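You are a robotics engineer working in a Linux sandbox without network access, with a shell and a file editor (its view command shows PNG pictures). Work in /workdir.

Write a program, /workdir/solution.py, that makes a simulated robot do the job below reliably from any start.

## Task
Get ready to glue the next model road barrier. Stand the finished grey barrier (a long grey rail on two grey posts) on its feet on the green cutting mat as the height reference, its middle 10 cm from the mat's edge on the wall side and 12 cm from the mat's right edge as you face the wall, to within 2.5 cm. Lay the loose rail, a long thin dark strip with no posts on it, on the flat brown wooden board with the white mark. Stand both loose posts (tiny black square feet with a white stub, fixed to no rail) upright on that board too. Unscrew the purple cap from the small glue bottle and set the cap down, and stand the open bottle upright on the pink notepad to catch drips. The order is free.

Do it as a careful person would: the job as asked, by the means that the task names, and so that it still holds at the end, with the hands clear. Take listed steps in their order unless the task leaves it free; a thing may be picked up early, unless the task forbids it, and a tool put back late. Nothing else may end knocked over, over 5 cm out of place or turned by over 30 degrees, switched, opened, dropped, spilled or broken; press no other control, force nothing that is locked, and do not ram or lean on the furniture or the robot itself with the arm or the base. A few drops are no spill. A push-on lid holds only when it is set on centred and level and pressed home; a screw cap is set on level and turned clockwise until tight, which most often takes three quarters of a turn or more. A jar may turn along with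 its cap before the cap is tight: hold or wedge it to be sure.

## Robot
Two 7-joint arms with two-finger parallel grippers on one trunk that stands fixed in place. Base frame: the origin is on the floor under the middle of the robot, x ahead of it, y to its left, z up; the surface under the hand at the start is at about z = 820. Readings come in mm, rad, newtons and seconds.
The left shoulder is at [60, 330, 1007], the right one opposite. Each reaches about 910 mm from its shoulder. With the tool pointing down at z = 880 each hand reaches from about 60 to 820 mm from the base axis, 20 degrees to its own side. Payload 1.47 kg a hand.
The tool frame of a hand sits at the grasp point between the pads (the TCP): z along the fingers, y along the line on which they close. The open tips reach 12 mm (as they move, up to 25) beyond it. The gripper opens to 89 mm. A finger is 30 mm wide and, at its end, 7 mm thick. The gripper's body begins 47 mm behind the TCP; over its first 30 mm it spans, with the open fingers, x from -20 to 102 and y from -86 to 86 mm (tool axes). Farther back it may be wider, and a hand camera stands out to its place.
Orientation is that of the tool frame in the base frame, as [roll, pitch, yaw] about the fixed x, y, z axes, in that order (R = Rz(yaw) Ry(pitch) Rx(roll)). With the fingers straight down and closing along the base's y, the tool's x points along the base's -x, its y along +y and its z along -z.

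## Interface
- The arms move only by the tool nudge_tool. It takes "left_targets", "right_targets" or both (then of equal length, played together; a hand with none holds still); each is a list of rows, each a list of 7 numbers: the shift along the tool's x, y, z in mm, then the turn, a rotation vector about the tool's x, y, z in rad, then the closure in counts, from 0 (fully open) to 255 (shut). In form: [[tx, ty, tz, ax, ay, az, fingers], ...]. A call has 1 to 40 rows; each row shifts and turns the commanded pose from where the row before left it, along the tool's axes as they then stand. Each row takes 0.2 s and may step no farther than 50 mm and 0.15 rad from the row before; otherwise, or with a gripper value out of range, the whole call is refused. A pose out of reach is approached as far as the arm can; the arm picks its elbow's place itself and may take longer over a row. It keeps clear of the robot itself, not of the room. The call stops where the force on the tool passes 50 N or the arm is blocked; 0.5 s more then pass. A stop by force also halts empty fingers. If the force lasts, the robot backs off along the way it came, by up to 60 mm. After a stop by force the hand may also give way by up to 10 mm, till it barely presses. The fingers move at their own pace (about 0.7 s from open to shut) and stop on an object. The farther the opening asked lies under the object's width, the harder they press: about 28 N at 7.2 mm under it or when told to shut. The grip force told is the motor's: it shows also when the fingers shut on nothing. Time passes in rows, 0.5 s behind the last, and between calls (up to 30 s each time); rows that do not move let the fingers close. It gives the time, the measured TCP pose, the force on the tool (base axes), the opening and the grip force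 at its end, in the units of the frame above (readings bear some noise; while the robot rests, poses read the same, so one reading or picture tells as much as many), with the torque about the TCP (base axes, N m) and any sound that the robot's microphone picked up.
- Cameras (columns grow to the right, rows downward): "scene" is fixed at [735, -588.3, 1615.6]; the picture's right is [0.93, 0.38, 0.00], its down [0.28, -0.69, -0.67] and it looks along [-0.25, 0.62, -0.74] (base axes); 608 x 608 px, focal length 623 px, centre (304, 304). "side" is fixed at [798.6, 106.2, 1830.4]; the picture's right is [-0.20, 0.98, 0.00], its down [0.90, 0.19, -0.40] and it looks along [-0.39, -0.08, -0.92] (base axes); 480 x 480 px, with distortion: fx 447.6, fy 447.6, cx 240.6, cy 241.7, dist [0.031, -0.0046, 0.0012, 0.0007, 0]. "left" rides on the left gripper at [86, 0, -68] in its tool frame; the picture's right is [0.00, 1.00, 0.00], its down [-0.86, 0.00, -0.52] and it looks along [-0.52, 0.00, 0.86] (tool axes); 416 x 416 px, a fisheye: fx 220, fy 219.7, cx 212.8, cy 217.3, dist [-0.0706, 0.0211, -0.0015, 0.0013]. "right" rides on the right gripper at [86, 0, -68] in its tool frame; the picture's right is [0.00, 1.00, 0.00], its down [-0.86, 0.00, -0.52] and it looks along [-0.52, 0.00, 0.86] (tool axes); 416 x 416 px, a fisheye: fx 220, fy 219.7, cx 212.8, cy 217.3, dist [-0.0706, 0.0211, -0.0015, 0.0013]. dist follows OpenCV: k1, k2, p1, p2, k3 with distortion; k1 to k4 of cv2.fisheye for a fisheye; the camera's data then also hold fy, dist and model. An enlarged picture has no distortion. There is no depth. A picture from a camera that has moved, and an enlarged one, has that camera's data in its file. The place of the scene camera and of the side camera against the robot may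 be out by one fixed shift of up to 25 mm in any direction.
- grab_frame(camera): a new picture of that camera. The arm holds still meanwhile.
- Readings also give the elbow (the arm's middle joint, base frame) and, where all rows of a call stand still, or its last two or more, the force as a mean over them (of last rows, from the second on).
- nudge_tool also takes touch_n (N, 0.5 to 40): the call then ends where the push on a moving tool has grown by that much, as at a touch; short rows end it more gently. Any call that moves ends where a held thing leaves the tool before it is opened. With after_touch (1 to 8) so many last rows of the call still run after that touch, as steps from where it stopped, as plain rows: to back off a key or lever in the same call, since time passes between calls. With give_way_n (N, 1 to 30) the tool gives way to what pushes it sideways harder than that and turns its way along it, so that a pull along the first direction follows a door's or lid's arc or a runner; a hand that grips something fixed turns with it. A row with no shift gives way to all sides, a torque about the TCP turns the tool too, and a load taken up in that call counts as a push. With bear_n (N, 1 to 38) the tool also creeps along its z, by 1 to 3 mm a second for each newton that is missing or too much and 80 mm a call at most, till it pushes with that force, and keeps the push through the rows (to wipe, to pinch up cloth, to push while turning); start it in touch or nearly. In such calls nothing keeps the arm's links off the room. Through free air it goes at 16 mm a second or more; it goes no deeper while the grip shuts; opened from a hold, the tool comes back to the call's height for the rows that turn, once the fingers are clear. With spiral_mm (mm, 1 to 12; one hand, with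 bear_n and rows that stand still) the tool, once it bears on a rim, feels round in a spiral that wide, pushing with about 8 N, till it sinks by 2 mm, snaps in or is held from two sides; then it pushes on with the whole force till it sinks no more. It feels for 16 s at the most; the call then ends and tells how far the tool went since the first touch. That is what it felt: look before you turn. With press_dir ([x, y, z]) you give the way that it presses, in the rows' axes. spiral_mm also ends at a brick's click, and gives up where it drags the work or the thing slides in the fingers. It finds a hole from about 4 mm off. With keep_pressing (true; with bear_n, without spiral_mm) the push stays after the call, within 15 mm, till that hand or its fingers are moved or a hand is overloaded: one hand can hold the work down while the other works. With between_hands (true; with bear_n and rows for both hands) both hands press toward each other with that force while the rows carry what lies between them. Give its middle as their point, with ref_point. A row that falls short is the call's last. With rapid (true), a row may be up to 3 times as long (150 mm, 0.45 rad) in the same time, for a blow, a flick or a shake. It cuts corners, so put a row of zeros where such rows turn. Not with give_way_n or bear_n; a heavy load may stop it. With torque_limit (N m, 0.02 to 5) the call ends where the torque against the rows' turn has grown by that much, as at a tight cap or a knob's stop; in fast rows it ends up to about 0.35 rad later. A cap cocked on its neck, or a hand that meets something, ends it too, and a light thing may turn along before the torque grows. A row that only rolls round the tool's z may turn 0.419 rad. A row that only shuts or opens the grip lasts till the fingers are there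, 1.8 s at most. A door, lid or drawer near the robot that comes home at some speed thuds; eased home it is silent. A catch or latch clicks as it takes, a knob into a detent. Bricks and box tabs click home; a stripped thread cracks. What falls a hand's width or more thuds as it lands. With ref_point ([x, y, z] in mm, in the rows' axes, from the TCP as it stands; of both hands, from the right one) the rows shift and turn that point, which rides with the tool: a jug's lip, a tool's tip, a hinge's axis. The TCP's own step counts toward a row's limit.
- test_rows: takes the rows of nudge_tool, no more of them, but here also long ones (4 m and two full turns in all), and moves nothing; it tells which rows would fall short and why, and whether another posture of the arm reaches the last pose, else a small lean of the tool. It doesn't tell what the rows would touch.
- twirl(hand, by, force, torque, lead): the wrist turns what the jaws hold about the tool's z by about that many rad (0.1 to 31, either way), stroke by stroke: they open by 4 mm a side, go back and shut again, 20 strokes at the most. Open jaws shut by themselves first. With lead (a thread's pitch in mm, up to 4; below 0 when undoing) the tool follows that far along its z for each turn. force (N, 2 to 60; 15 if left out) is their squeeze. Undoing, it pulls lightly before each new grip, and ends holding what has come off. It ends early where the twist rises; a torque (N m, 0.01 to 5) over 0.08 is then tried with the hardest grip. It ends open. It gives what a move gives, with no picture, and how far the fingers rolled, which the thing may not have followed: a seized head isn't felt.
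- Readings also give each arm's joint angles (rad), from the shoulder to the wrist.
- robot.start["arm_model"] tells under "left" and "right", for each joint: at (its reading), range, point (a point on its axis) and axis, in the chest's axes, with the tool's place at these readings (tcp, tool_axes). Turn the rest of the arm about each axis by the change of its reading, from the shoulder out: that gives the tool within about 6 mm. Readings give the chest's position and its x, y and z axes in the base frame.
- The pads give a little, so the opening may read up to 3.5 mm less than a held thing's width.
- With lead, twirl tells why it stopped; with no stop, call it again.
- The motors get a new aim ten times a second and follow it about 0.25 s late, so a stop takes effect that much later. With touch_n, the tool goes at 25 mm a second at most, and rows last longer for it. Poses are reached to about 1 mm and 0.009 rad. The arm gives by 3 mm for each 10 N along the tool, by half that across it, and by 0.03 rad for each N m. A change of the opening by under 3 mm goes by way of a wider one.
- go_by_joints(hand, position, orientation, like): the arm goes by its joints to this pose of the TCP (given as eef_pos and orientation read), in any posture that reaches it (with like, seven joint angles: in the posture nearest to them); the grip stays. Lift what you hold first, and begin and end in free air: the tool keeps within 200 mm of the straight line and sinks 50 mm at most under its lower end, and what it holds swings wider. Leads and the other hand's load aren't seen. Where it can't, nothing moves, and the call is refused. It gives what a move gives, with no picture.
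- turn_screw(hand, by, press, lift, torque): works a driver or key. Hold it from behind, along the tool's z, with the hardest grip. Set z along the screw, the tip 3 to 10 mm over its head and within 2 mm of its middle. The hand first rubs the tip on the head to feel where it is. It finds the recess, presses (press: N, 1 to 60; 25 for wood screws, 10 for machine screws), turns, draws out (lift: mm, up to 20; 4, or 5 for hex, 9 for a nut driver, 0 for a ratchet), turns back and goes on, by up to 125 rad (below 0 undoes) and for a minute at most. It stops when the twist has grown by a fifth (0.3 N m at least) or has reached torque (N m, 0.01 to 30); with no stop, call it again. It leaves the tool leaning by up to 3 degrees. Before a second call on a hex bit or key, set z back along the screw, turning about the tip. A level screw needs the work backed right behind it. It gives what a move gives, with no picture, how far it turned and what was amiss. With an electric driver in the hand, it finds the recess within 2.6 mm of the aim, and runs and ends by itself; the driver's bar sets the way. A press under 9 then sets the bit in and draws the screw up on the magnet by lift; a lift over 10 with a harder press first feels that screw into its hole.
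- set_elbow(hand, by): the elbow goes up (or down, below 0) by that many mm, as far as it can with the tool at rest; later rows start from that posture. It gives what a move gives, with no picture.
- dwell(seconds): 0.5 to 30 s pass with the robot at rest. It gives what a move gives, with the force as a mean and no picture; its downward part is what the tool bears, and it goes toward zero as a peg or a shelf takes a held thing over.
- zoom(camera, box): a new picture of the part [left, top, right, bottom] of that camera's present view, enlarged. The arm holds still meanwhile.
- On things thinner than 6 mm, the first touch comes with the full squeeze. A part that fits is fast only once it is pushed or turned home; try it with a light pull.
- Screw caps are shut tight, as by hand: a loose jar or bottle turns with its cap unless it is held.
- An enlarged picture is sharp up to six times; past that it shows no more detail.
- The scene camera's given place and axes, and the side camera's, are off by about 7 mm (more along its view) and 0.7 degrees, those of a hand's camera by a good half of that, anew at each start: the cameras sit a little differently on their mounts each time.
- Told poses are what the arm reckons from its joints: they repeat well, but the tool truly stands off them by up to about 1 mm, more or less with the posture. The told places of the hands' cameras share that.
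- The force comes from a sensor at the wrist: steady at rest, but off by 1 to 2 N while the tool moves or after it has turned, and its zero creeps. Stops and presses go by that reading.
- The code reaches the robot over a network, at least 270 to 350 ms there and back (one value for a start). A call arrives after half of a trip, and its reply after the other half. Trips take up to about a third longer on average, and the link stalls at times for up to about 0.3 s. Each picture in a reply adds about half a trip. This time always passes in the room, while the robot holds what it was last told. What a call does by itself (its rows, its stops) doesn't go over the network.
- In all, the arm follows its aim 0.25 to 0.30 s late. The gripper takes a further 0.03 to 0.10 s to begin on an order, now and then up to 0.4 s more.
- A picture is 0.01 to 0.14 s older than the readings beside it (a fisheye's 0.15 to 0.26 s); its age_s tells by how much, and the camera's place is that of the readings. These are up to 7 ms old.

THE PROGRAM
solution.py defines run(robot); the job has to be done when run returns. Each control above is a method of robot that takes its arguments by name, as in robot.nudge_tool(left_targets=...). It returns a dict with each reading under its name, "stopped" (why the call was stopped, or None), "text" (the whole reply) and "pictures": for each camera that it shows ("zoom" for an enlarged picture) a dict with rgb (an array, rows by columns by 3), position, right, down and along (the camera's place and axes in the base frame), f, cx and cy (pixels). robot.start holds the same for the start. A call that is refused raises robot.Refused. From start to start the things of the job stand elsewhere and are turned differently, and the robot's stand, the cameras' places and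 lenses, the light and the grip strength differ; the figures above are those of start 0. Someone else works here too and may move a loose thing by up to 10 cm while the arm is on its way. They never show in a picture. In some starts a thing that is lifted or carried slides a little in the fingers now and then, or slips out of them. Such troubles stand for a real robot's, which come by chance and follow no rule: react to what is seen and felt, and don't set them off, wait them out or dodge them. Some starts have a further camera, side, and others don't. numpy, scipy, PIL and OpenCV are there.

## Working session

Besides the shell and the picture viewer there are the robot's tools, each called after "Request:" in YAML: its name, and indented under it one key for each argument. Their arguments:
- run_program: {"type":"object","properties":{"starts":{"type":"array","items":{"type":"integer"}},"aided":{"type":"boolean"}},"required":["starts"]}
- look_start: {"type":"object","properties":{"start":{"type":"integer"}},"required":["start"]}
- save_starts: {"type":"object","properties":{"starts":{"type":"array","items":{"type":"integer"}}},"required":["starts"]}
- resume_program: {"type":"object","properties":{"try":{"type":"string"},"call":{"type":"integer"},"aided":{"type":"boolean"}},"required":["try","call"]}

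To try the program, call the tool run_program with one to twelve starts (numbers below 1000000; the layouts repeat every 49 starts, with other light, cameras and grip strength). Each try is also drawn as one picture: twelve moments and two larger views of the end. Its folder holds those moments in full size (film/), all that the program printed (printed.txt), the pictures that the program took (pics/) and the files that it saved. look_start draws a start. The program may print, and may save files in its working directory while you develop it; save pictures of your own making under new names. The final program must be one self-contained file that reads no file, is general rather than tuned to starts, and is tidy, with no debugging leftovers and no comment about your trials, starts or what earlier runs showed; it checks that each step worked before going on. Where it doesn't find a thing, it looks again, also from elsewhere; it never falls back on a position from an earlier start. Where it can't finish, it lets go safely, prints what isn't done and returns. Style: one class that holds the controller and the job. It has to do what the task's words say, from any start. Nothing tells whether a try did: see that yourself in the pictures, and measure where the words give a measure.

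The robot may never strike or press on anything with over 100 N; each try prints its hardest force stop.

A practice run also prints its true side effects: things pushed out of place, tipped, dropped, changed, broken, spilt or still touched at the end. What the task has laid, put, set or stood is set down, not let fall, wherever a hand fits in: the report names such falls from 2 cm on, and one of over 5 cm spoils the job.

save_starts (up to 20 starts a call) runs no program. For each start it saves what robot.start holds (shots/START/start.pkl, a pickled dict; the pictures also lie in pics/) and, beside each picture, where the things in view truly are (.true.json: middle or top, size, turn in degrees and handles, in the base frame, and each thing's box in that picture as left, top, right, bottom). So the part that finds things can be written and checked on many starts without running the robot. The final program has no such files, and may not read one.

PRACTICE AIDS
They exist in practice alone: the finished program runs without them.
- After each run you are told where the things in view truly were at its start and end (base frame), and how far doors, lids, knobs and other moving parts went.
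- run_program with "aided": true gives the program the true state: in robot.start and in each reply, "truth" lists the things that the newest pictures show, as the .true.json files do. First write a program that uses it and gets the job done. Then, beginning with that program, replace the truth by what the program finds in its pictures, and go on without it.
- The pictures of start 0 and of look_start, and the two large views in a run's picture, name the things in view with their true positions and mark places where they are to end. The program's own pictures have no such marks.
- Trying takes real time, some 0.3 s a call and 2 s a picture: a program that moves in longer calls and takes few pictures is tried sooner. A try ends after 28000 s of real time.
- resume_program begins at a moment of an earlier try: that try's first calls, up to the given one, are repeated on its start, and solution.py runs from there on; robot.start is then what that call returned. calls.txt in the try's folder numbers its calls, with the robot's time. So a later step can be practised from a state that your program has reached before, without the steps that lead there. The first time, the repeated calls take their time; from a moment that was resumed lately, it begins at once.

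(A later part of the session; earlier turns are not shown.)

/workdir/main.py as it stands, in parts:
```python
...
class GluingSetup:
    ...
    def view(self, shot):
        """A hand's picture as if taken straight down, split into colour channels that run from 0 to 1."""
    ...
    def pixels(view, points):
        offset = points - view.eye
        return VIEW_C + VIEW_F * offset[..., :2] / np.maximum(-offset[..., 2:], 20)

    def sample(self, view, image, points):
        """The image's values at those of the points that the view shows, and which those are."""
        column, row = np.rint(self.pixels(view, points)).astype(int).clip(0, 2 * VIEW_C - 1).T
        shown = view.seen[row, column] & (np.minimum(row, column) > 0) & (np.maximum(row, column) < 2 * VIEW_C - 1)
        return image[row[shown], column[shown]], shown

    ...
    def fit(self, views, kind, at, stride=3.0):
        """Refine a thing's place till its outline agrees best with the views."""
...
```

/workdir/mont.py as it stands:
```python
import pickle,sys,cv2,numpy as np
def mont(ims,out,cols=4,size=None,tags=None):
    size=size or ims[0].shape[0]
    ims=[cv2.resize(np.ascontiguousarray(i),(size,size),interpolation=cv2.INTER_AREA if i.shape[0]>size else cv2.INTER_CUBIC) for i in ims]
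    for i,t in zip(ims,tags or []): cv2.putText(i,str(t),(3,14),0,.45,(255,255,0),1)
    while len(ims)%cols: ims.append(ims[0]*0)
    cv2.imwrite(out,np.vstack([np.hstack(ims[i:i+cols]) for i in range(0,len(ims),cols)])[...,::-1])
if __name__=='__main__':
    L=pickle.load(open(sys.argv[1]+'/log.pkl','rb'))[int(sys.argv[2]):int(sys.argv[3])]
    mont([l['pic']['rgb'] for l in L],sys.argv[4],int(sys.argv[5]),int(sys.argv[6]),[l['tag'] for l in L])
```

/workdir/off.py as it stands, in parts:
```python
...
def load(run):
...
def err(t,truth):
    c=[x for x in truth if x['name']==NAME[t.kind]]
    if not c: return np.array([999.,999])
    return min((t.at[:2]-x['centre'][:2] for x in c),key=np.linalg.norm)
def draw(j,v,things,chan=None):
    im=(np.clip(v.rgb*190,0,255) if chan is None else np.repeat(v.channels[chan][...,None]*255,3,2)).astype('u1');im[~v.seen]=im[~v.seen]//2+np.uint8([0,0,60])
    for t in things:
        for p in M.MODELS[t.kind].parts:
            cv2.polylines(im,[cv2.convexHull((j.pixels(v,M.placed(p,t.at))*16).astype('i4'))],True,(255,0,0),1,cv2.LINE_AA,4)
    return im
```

View /workdir/my/a.png

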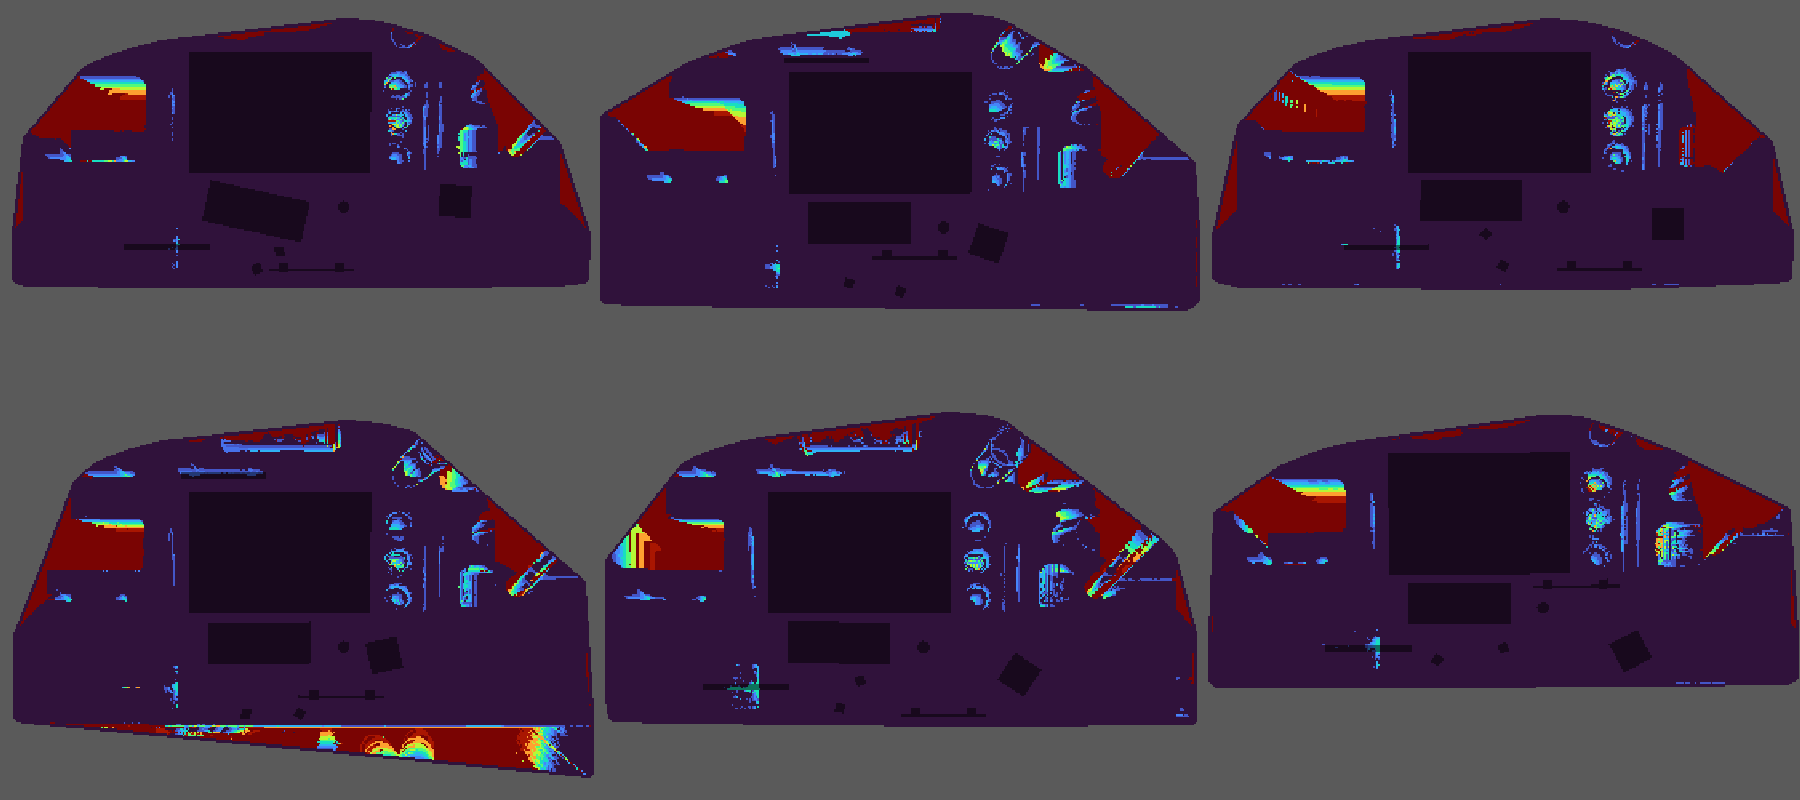

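View /workdir/start0/pics/000_scene.png

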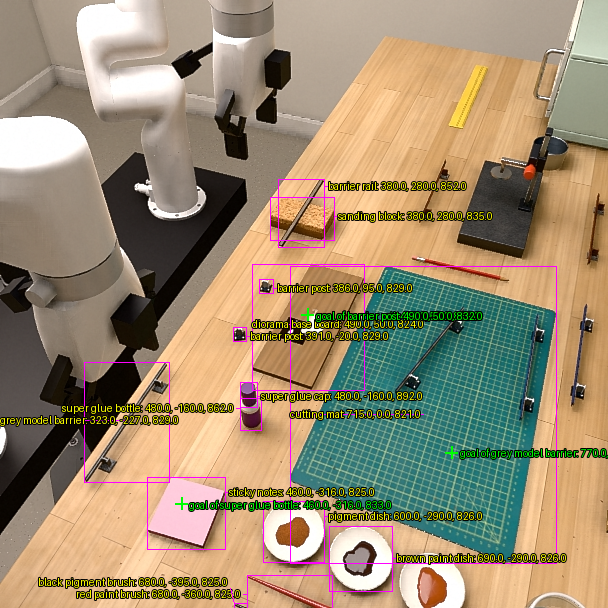

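```bash
cd /workdir && cat e2.py base.py tab.py kin.py; ls runs runs/005*| head -40; python tab.py | head -60
```

```text
def run(robot):
    global V
    b=B(robot); sc=robot.start['pictures']['scene']
    c=[t for t in b.truth if t['name']=='super glue bottle'][0]['centre']
    def shot(tag):
        b.pic('scene',boxat(project(sc,[c[0],c[1],900]),70,608),tag)
        print([ (t['name'],t['centre'],t.get('yaw'),t.get('tilt')) for t in b.truth if 'glue ' in t['name']])
    b.go('left',[400,150,1050],down(90),g=cnt(36))
    b.go('right',[c[0],c[1]-120,1020],down(-80),g=cnt(50))
    p,R=grasp(c,855,100,68,12)
    o=robot.test_rows(right_targets=b.rows('right',[(p-60*R[:,2]+[0,0,30],R),(p,R)],step=1000,rs=3)); print(o)
    o=robot.test_rows(right_targets=b.rows('right',[([900,-50,850],down(-170))],step=1000,rs=3)); print(o)
    b.go('right',p-60*R[:,2]+[0,0,30],R)
    b.pic('right',None,'pre')
    b.go('right',way=[(p-40*R[:,2],R),(p,R)],step=10)
    b.grip('right',cnt(32)); b.grip('right',255); b.pic('right',None,'held')
    h0,h1=-125,-30
    b.go('left',*grasp(c,925,-80,35,60)); b.pic('left',None,'A')
    b.go('left',*grasp(c,909,-80,35,9),step=10)
    arc=lambda a,e,z:[grasp(c,z,h,35,9) for h in np.linspace(a,e,int(abs(e-a)/7)+2)[1:]]
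    b.go('left',way=arc(-80,h0,909)); shot('h0')
    for k in range(9):
        b.grip('left',255)
        for a,e in ((h0,h0+10),(h0+10,h0+30),(h0+30,h1)) if k==0 else ((h0,h1),):
            b.go('left',way=arc(a,e,909))
        V=False
        shot(f'h1_{k}')
        o=b.go('left',b.cmd['left'][0]+[0,0,6],step=1,touch_n=4)
        if not o['stopped']: break
        b.go('left',*grasp(c,909,h1,35,9))
        b.grip('left',cnt(32)); b.go('left',way=arc(h1,h0,909))
    b.go('left',b.cmd['left'][0]+[0,0,32],step=5,touch_n=5); shot('off'); b.pic('right',None,'off'); b.pic('left',None,'off')
    b.save()
import numpy as np, pickle, cv2, time
from scipy.spatial.transform import Rotation as Rot
def down(yaw=0.0, tilt=0.0):
    """yaw: heading in degrees of tool -x; tilt>0 leans the fingers toward that heading."""
    return (Rot.from_euler('z',yaw,degrees=True)*Rot.from_euler('y',-tilt,degrees=True)).as_matrix()@np.diag([-1.,1,-1])
class B:
    def __init__(s,robot):
        s.r=robot; s.st=robot.start; s.g={h:(88.7-s.st[h+'_grip_width'])/88.7*255 for h in('left','right')}; s.g={h:float(np.clip(v,0,255)) for h,v in s.g.items()}; s.log=[]; s.truth={}
        s.upd(robot.start); s.cmd={h:s.pose(h) for h in s.g}
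    def upd(s,o):
        if 'left_eef_pos' in o: s.st=o
        if 'truth' in o: s.truth=o['truth']
        return o
    def pose(s,h): return np.array(s.st[h+'_eef_pos']),Rot.from_euler('xyz',s.st[h+'_orientation']).as_matrix()
    def rows(s,h,way,g=None,step=45,rs=.14):
        p,R=s.cmd[h]; rows=[]
        if g is not None: s.g[h]=g
        for q,Q in way:
            q=p if q is None else np.array(q,float); Q=R if Q is None else Q
            rv=Rot.from_matrix(R.T@Q).as_rotvec(); n=int(max(1,np.ceil(np.linalg.norm(q-p)/step),np.ceil(np.linalg.norm(rv)/rs)))
            for i in range(n):
                rows.append([*map(float,R.T@(q-p)/n),*map(float,rv/n),s.g[h]]); R=R@Rot.from_rotvec(rv/n).as_matrix()
            p=q
        s.end=(p,R)
        return rows
    def go(s,h,p=None,R=None,g=None,step=45,rs=.14,way=None,**kw):
        rows=s.rows(h,way or [(p,R)],g,step,rs)
        for i in range(0,len(rows),40):
            o=s.upd(s.r.nudge_tool(**{h+'_targets':rows[i:i+40]},**kw))
            if o['stopped']: break
        if way: p,R=way[-1]
        s.cmd[h]=s.pose(h) if o['stopped'] else s.end
        print('go',h,None if p is None else np.round(p,1),'->',o[h+'_eef_pos'],'dR',None if R is None else np.round(Rot.from_matrix(s.pose(h)[1]@R.T).as_rotvec(),3),'F',o[h+'_ft_force'],'T',o[h+'_torque'],'q',o[h+'_joint angles'] if V else '','w',o[h+'_grip_width'],o[h+'_grasp_force'],'t',o['time_s'],o['stopped'])
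        return o
    def grip(s,h,g,n=2):
        s.g[h]=g
        o=s.upd(s.r.nudge_tool(**{h+'_targets':[[0,0,0,0,0,0,g]]*n}))
        print('grip',h,g,o[h+'_eef_pos'],'F',o[h+'_ft_force'],'T',o[h+'_torque'],'q',o[h+'_joint angles'] if V else '','w',o[h+'_grip_width'],o[h+'_grasp_force'],'t',o['time_s'],o['stopped'])
        return o
    def pic(s,cam,box=None,tag=''):
        o=s.upd(s.r.grab_frame(camera=cam) if box is None else s.r.zoom(camera=cam,box=[int(b) for b in box]))
        p=o['pictures']['zoom' if box is not None else cam]
        s.log.append(dict(tag=tag,cam=cam,box=box,pic=p,st={k:v for k,v in s.st.items() if k!='pictures'}))
        return p
    def save(s): pickle.dump(s.log,open('log.pkl','wb'))
def project(c,P):
    d=np.asarray(P,float)-c['position']; x,y,z=d@c['right'],d@c['down'],d@c['along']
    if c.get('model')=='fisheye':
        r=np.hypot(x,y); t=np.arctan2(r,z); k=c['dist']; s=t*(1+k[0]*t**2+k[1]*t**4+k[2]*t**6+k[3]*t**8)/np.maximum(r,1e-9)
    else: s=1/z
    return np.stack([c['cx']+c['f']*x*s,c['cy']+c.get('fy',c['f'])*y*s],-1)
def boxat(uv,h,n):
    u,v=np.clip(uv,h,n-h); return [u-h,v-h,u+h,v+h]

V=True
def cnt(w): return float(np.clip((89.6-w)/89.6*253,0,255))
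def grasp(c,z,head,tilt,beyond):
    R=down(head,tilt)@np.diag([-1.,-1,1]); a=np.radians(head)
    return np.array([c[0]-beyond*np.cos(a),c[1]-beyond*np.sin(a),z]),R
import json,pickle,glob,sys,os
for s in sorted(int(x) for x in os.listdir('shots')):
    d=pickle.load(open(f'shots/{s}/start.pkl','rb'))
    T={}
    for f in glob.glob(f'shots/{s}/pics/*.true.json'):
        for t in json.load(open(f))['things']:
            T[(t['name'],tuple(t['centre']))]=t
    print('==',s,list(d['pictures']),d['left_eef_pos'],d['right_eef_pos'],d['chest position'],d['pictures']['scene']['position'],d['pictures']['scene']['f'])
    for k,t in sorted(T.items()):
        if any(w in k[0] for w in ['barrier','mat','board','glue b','sticky','sanding']):
            print('   ',k[0],t['centre'],t.get('size'),t.get('yaw'),t.get('tilt'),t.get('foot_top_z'))
import numpy as np,pickle
from scipy.spatial.transform import Rotation as Rot
from scipy.optimize import least_squares
from scipy.spatial import cKDTree
from base import down,project
M=pickle.load(open('shots/0/start.pkl','rb'))['arm_model']
def fk(h,q):
    m=M[h];R=np.eye(3);t=np.zeros(3);pts=[]
    for a,p,d in zip(m['axis'],m['point'],np.array(q)-m['at']):
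        a=np.array(a);p=np.array(p);pts.append(R@p+t)
        Q=Rot.from_rotvec(a/np.linalg.norm(a)*d).as_matrix()
        t=t+R@(p-Q@p);R=R@Q
    o=np.array([0,0,1007.])
    return R@m['tcp']+t+o,R@np.array(m['tool_axes']).T,np.array(pts)+o
def ik(h,p,R,q0,w=1.0):
    rg=np.array(M[h]['range'])
    def f(q):
        P,Q,_=fk(h,q);return np.r_[P-p,200*Rot.from_matrix(Q@R.T).as_rotvec(),w*q[2],0.1*(q-q0)]
    r=least_squares(f,np.clip(q0,rg[:,0]+.06,rg[:,1]-.06),bounds=(rg[:,0]+.05,rg[:,1]-.05))
    return r.x,np.linalg.norm(r.fun[:6])
def box(lo,hi,s=4):
    g=np.stack(np.meshgrid(*[np.linspace(a,b,max(2,int((b-a)/s)+1)) for a,b in zip(lo,hi)],indexing='ij'),-1).reshape(-1,3)
    return g[(np.isclose(g,lo)|np.isclose(g,hi)).any(1)]
def hand(w):
    tip=12+np.sqrt(55**2-(35.465-(88.7-w)/2)**2)-42.04
    f=np.vstack([box([-15,w/2,tip-38],[15,w/2+7,tip]),box([-16,w/2,tip-68],[16,w/2+22,tip-38]),box([-7,w/2+10,tip-100],[7,w/2+46,tip-70])])
    b=box([-1,-50,-140],[1,50,-47],4);b=np.vstack([b*[k,1,1] for k in np.linspace(0,1,7)]);b[:,0]*=20+(-47-b[:,2])*.16
    c=box([-12]*3,[12]*3)@Rot.from_euler('y',-31,degrees=True).as_matrix().T+[92.7,0,-79]
    st=np.vstack([np.linspace([90,y,-82+z],[32,y,-125+z],20) for y in(-5,5) for z in(-5,5)])
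    a=np.linspace(0,6.28,50);cy=np.vstack([np.c_[40*np.cos(a),40*np.sin(a),a*0+z] for z in range(-280,-139,5)])
    return np.vstack([f,f*[1,-1,1],b,c,st,cy,box([-55,-21,-125],[-33,21,-83])])
if __name__=='__main__':
    import cv2
    from mont import mont
    L=pickle.load(open('runs/002_start0/log.pkl','rb'));ims=[]
    for l in (L[1],L[3]):
        s=l['st'];P=hand(s['left_grip_width'])@Rot.from_euler('xyz',s['left_orientation']).as_matrix().T+s['left_eef_pos']
        im=l['pic']['rgb'].copy()
        off=np.array([153,500])-project(l['pic'],[391,-20,823]);print(off)
        for u,v in project(l['pic'],P[::3])+off: cv2.circle(im,(int(u),int(v)),0,(255,0,0),-1)
        ims.append(im)
    mont(ims,'my/a.png',2)
runs:
002_start0
003_start0
004_start1
004_start11
004_start13
004_start3
004_start8
004_start9
005_start1
005_start13
005_start19
005_start2
005_start3
005_start9

runs/005_start1:
calls.txt
film
film.png
log.pkl
pics
printed.txt
solution.py
trace.txt

runs/005_start13:
calls.txt
film
film.png
log.pkl
pics
printed.txt
solution.py
trace.txt

runs/005_start19:
calls.txt
film
film.png
== 0 ['scene', 'right', 'left', 'side'] [376.7, 106.1, 1125.0] [411.8, -298.4, 1084.7] [-0.1, -0.1, 1007.1] [ 735.  -588.3 1615.6] 623.3
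    barrier post [386.0, 95.0, 829.0] [20.0, 20.0, 19.0] 98.0 0 [820.0, 839.0]
    barrier post [391.0, -20.0, 829.0] [20.0, 20.0, 19.0] 118.0 0 [820.0, 839.0]
    barrier rail [380.0, 280.0, 852.0] [210.0, 10.0, 3.0] -90.0 0 [850.0, 853.0]
    cutting mat [715.0, 0.0, 821.0] [450.0, 300.0, 3.0] -90.0 0 [820.0, 823.0]
    diorama base board [490.0, 50.0, 824.0] [250.0, 100.0, 9.0] -90.0 0 [820.0, 829.0]
    grey model barrier [323.0, -227.0, 829.0] [210.0, 20.0, 19.0] -90.0 0 [820.0, 839.0]
    sanding block [380.0, 280.0, 835.0] [110.0, 62.0, 30.0] 0.0 0 [820.0, 850.0]
    sticky notes [460.0, -316.0, 825.0] [76.0, 76.0, 10.0] -84.0 0 [820.0, 830.0]
    super glue bottle [480.0, -160.0, 862.0] [27.0, 27.0, 85.0] -90.0 0 [820.0, 905.0]
== 1 ['scene', 'right', 'left', 'side'] [368.3, 132.3, 1107.4] [412.4, -210.4, 1096.8] [0.1, 0.1, 1007.0] [ 993.  -525.7 1647.3] 593.5
    barrier post [426.0, 56.0, 829.0] [20.0, 20.0, 19.0] -65.0 0 [820.0, 839.0]
    barrier post [470.0, 0.0, 829.0] [20.0, 20.0, 19.0] -90.0 0 [820.0, 839.0]
    barrier rail [480.0, 280.0, 852.0] [210.0, 10.0, 3.0] -90.0 0 [850.0, 853.0]
    cutting mat [815.0, 0.0, 821.0] [450.0, 300.0, 3.0] -90.0 0 [820.0, 823.0]
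    diorama base board [570.0, 59.0, 824.0] [250.0, 100.0, 9.0] 78.0 0 [820.0, 829.0]
    grey model barrier [431.0, -81.0, 829.0] [210.0, 20.0, 19.0] -90.0 0 [820.0, 839.0]
    sanding block [480.0, 280.0, 835.0] [110.0, 62.0, 30.0] 0.0 0 [820.0, 850.0]
    sticky notes [596.0, -437.0, 825.0] [76.0, 76.0, 10.0] -94.0 0 [820.0, 830.0]
    super glue bottle [580.0, -160.0, 862.0] [27.0, 27.0, 85.0] -90.0 0 [820.0, 905.0]
== 2 ['scene', 'right', 'left', 'side'] [379.2, 97.7, 1094.0] [331.2, -208.8, 1148.2] [0.0, -0.0, 1007.0] [ 934.8 -538.4 1536. ] 794.6
    barrier post [314.0, 82.0, 829.0] [20.0, 20.0, 19.0] -95.0 0 [820.0, 839.0]
    barrier post [315.0, -52.0, 829.0] [20.0, 20.0, 19.0] -125.0 0 [820.0, 839.0]
    barrier rail [380.0, 280.0, 852.0] [210.0, 10.0, 3.0] -90.0 0 [850.0, 853.0]
    cutting mat [715.0, 0.0, 821.0] [450.0, 300.0, 3.0] -90.0 0 [820.0, 823.0]
    diorama base board [490.0, 50.0, 824.0] [250.0, 100.0, 9.0] -90.0 0 [820.0, 829.0]
    glued barrier post [680.0, -9.0, 832.0] [20.0, 20.0, 19.0] -100.0 0 [823.0, 842.0]
    glued barrier post [716.0, 125.0, 832.0] [20.0, 20.0, 19.0] -106.0 0 [823.0, 842.0]
    glued barrier rail [690.0, 59.0, 836.0] [210.0, 10.0, 3.0] -106.0 90 [831.0, 842.0]
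    grey model barrier [364.0, -155.0, 829.0] [210.0, 20.0, 19.0] -90.0 0 [820.0, 839.0]
    sanding block [380.0, 280.0, 835.0] [110.0, 62.0, 30.0] 0.0 0 [820.0, 850.0]
    sticky notes [460.0, -260.0, 825.0] [76.0, 76.0, 10.0] -168.0 0 [820.0, 830.0]
    super glue bottle [480.0, -160.0, 862.0] [27.0, 27.0, 85.0] -90.0 0 [820.0, 905.0]
== 3 ['scene', 'right', 'left', 'side'] [375.2, 115.1, 1149.7] [396.1, -239.4, 1102.0] [0.0, 0.0, 1007.0] [ 109.   721.3 1409.2] 705.7
    barrier post [328.0, 97.0, 829.0] [20.0, 20.0, 19.0] -12.0 0 [820.0, 839.0]
    barrier post [396.0, 46.0, 829.0] [20.0, 20.0, 19.0] -155.0 0 [820.0, 839.0]
    barrier rail [380.0, 330.0, 852.0] [210.0, 10.0, 3.0] -90.0 0 [850.0, 853.0]
    cutting mat [715.0, 50.0, 821.0] [450.0, 300.0, 3.0] -90.0 0 [820.0, 823.0]
    diorama base board [490.0, 100.0, 824.0] [250.0, 100.0, 9.0] -90.0 0 [820.0, 829.0]
    grey model barrier [317.0, -162.0, 829.0] [210.0, 20.0, 19.0] -90.0 0 [820.0, 839.0]
    sanding block [380.0, 330.0, 835.0] [110.0, 62.0, 30.0] 0.0 0 [820.0, 850.0]
    sticky notes [412.0, -349.0, 825.0] [76.0, 76.0, 10.0] -34.0 0 [820.0, 830.0]
    super glue bottle [480.0, -110.0, 862.0] [27.0, 27.0, 85.0] -90.0 0 [820.0, 905.0]
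== 4 ['scene', 'right', 'left', 'side'] [375.2, 111.3, 1139.6] [328.1, -213.2, 1170.8] [0.0, -0.1, 1007.3] [ 981.5  515.  2050.3] 824.1
    barrier post [319.0, 88.0, 829.0] [20.0, 20.0, 19.0] -137.0 0 [820.0, 839.0]
    barrier post [412.0, -79.0, 829.0] [20.0, 20.0, 19.0] -57.0 0 [820.0, 839.0]
    barrier rail [380.0, 280.0, 852.0] [210.0, 10.0, 3.0] -90.0 0 [850.0, 853.0]
    cutting mat [715.0, 0.0, 821.0] [450.0, 300.0, 3.0] -90.0 0 [820.0, 823.0]
    diorama base board [490.0, 50.0, 824.0] [250.0, 100.0, 9.0] -90.0 0 [820.0, 829.0]
    glued barrier rail [690.0, 59.0, 836.0] [210.0, 10.0, 3.0] -106.0 90 [831.0, 842.0]
    grey model barrier [360.0, -166.0, 829.0] [210.0, 20.0, 19.0] -90.0 0 [820.0, 839.0]
    sanding block [380.0, 280.0, 835.0] [110.0, 62.0, 30.0] 0.0 0 [820.0, 850.0]
    sticky notes [402.0, -477.0, 825.0] [76.0, 76.0, 10.0] 12.0 0 [820.0, 830.0]
    super glue bottle [480.0, -160.0, 862.0] [27.0, 27.0, 85.0] -90.0 0 [820.0, 905.0]
== 5 ['scene', 'right', 'left', 'side'] [375.7, 110.7, 1174.0] [374.2, -273.7, 1130.5] [-0.1, -0.1, 1007.0] [1001.8 -269.3 1720.5] 683.9
    barrier post [352.0, -59.0, 829.0] [20.0, 20.0, 19.0] -123.0 0 [820.0, 839.0]
    barrier post [422.0, 52.0, 829.0] [20.0, 20.0, 19.0] 166.0 0 [820.0, 839.0]
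    barrier rail [430.0, 280.0, 852.0] [210.0, 10.0, 3.0] -90.0 0 [850.0, 853.0]
    cutting mat [765.0, 0.0, 821.0] [450.0, 300.0, 3.0] -90.0 0 [820.0, 823.0]
    diorama base board [540.0, 50.0, 824.0] [250.0, 100.0, 9.0] -90.0 0 [820.0, 829.0]Traceback (most recent call last):
  File "/workdir/tab.py", line 11, in <module>
    print('   ',k[0],t['centre'],t.get('size'),t.get('yaw'),t.get('tilt'),t.get('foot_top_z'))
    ~~~~~^^^^^^^^^^^^^^^^^^^^^^^^^^^^^^^^^^^^^^^^^^^^^^^^^^^^^^^^^^^^^^^^^^^^^^^^^^^^^^^^^^^^^
BrokenPipeError: [Errno 32] Broken pipe
```

```bash
cd /workdir && cat > t4.py <<'E'
from off import *
ims=[]
for run in sorted(glob.glob('runs/005*')):
    j,shots,L=load(run);truth=shots[0].truth
    c=[x for x in truth if x['name']=='super glue bottle'][0]['centre']
    for i in (7,8):
        v=j.view(shots[i]);t=j.fit([v],'bottle',[c[0],c[1],820,0]);print(round(t.score,2),round(t.share,2),err(t,truth),end=' ')
        u,w=j.pixels(v,np.array([c[0],c[1],865.])).astype(int).clip(70,670)
        ims+= [draw(j,v,[])[w-70:w+70,u-70:u+70],draw(j,v,[t],'glue')[w-70:w+70,u-70:u+70]]
mont(ims,'my/a.png',8,200)
j,shots,L=load('runs/005_start2')
mont([shots[i].picture['rgb'] for i in (0,1,2,3,4,7,8,9)],'my/b.png',4,400)
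E
python t4.py
```

```text
0.85 1.0 [5.4 0. ] 0.57 1.0 [ 0.2 -4.3] 0.85 1.0 [-2.3 -2.1] 0.46 0.9 [-2.6  2. ] 0.84 1.0 [4.7 2.4] 0.62 0.7 [-10.5  -9.9] 0.9 1.0 [4.  0.1] 0.48 0.32 [-19.7  -2.5] 0.97 1.0 [ 2.6 -2.2] 0.25 0.4 [-1.5  1.5] 0.78 1.0 [-3.3  6. ] 0.53 1.0 [13.4  3.8] 
```

View /workdir/my/a.png

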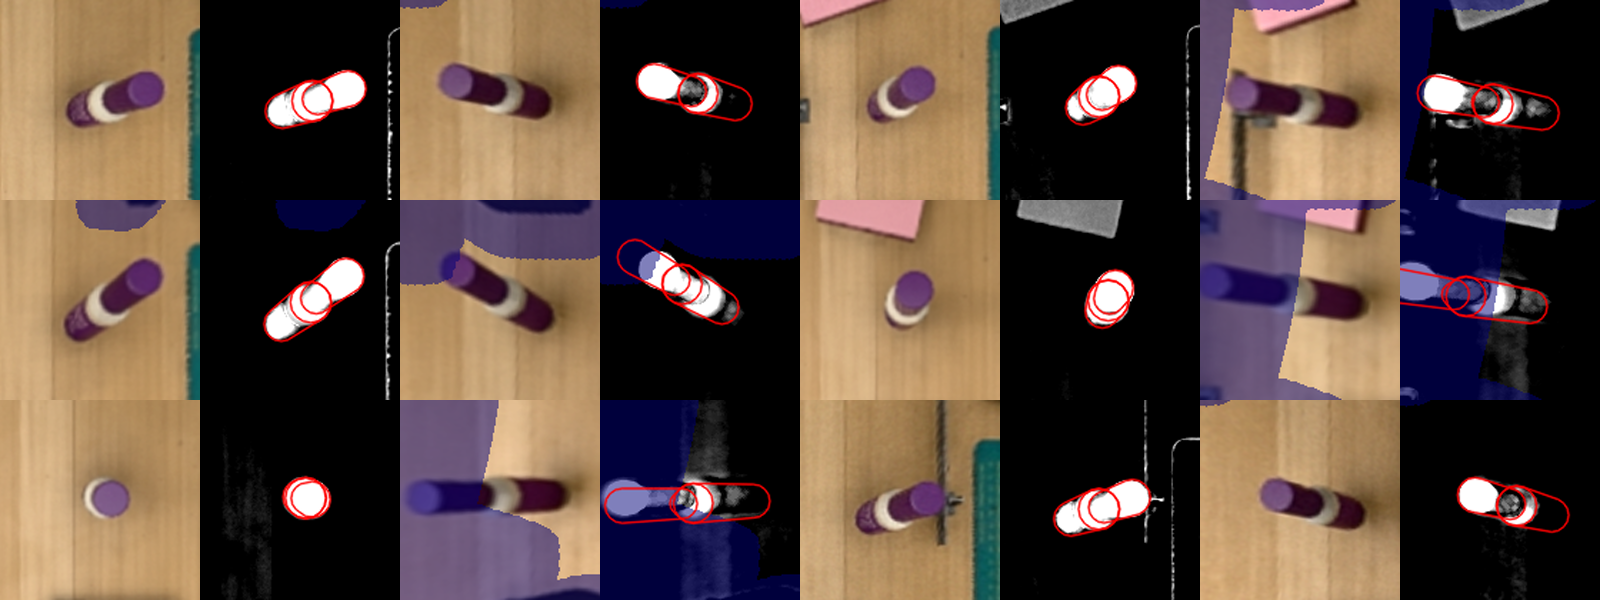

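View /workdir/my/b.png

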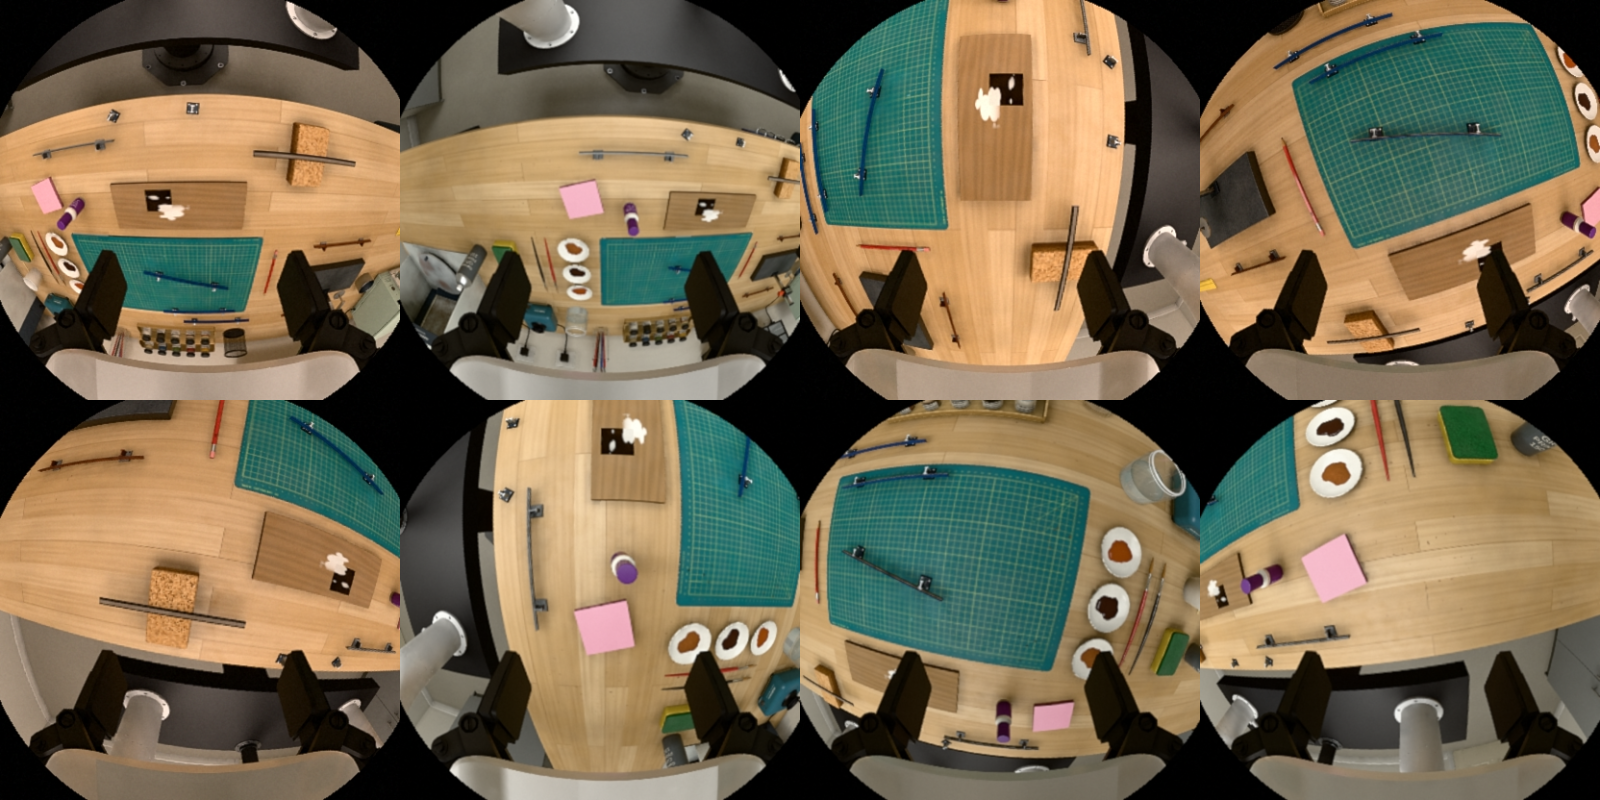

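```bash
cd /workdir && cat > t4.py <<'E'
from off import *
np.set_printoptions(precision=2)
for run in sorted(glob.glob('runs/005*')):
    j,shots,L=load(run);truth=shots[0].truth
    g=lambda n:[x for x in truth+shots[8].truth if x['name']==n][0]['centre']
    c=g('super glue bottle')
    for i in (7,8,3):
        v=j.view(shots[i]);d=v.eye[:2]-c[:2];d/=np.linalg.norm(d)
        P=[[*(c[:2]+13*d),845],[*(c[:2]+10*d),890],[*c[:2],908],[*(c[:2]+12*d),870],g('sticky notes'),g('brown paint dish'),g('red paint brush')]
        print(i,*[j.sample(v,v.rgb,np.array([p],float))[0].ravel() for p in P])
E
python t4.py
```

```text
7 [0.37 0.15 0.3 ] [0.39 0.2  0.31] [0.53 0.27 0.59] [0.75 0.58 0.56] [] [0.24 0.1  0.02] [0.61 0.18 0.09]
8 [0.29 0.07 0.15] [0.26 0.06 0.17] [0.62 0.43 0.64] [0.86 0.79 0.69] [1.17 0.8  0.85] [0.24 0.11 0.02] [0.68 0.47 0.31]
3 [0.33 0.09 0.25] [0.3  0.08 0.25] [0.5  0.23 0.55] [1.08 1.03 0.93] [] [] []
7 [0.47 0.25 0.39] [0.45 0.25 0.35] [0.55 0.32 0.61] [1.22 1.15 1.02] [1.23 0.83 0.89] [0.23 0.1  0.02] [0.66 0.19 0.11]
8 [0.29 0.05 0.2 ] [0.29 0.05 0.2 ] [0.63 0.41 0.66] [0.81 0.74 0.64] [] [0.25 0.1  0.02] [0.82 0.44 0.32]
3 [0.23 0.03 0.12] [0.58 0.5  0.5 ] [0.26 0.04 0.23] [0.33 0.08 0.24] [1.31 0.93 1.  ] [0.29 0.13 0.06] []Traceback (most recent call last):
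  File "/workdir/t4.py", line 9, in <module>
    P=[[*(c[:2]+13*d),845],[*(c[:2]+10*d),890],[*c[:2],908],[*(c[:2]+12*d),870],g('sticky notes'),g('brown paint dish'),g('red paint brush')]
                                                                                                                        ~^^^^^^^^^^^^^^^^^^^
  File "/workdir/t4.py", line 5, in <lambda>
    g=lambda n:[x for x in truth+shots[8].truth if x['name']==n][0]['centre']
               ~~~~~~~~~~~~~~~~~~~~~~~~~~~~~~~~~~~~~~~~~~~~~~~~~^^^
IndexError: list index out of range
```

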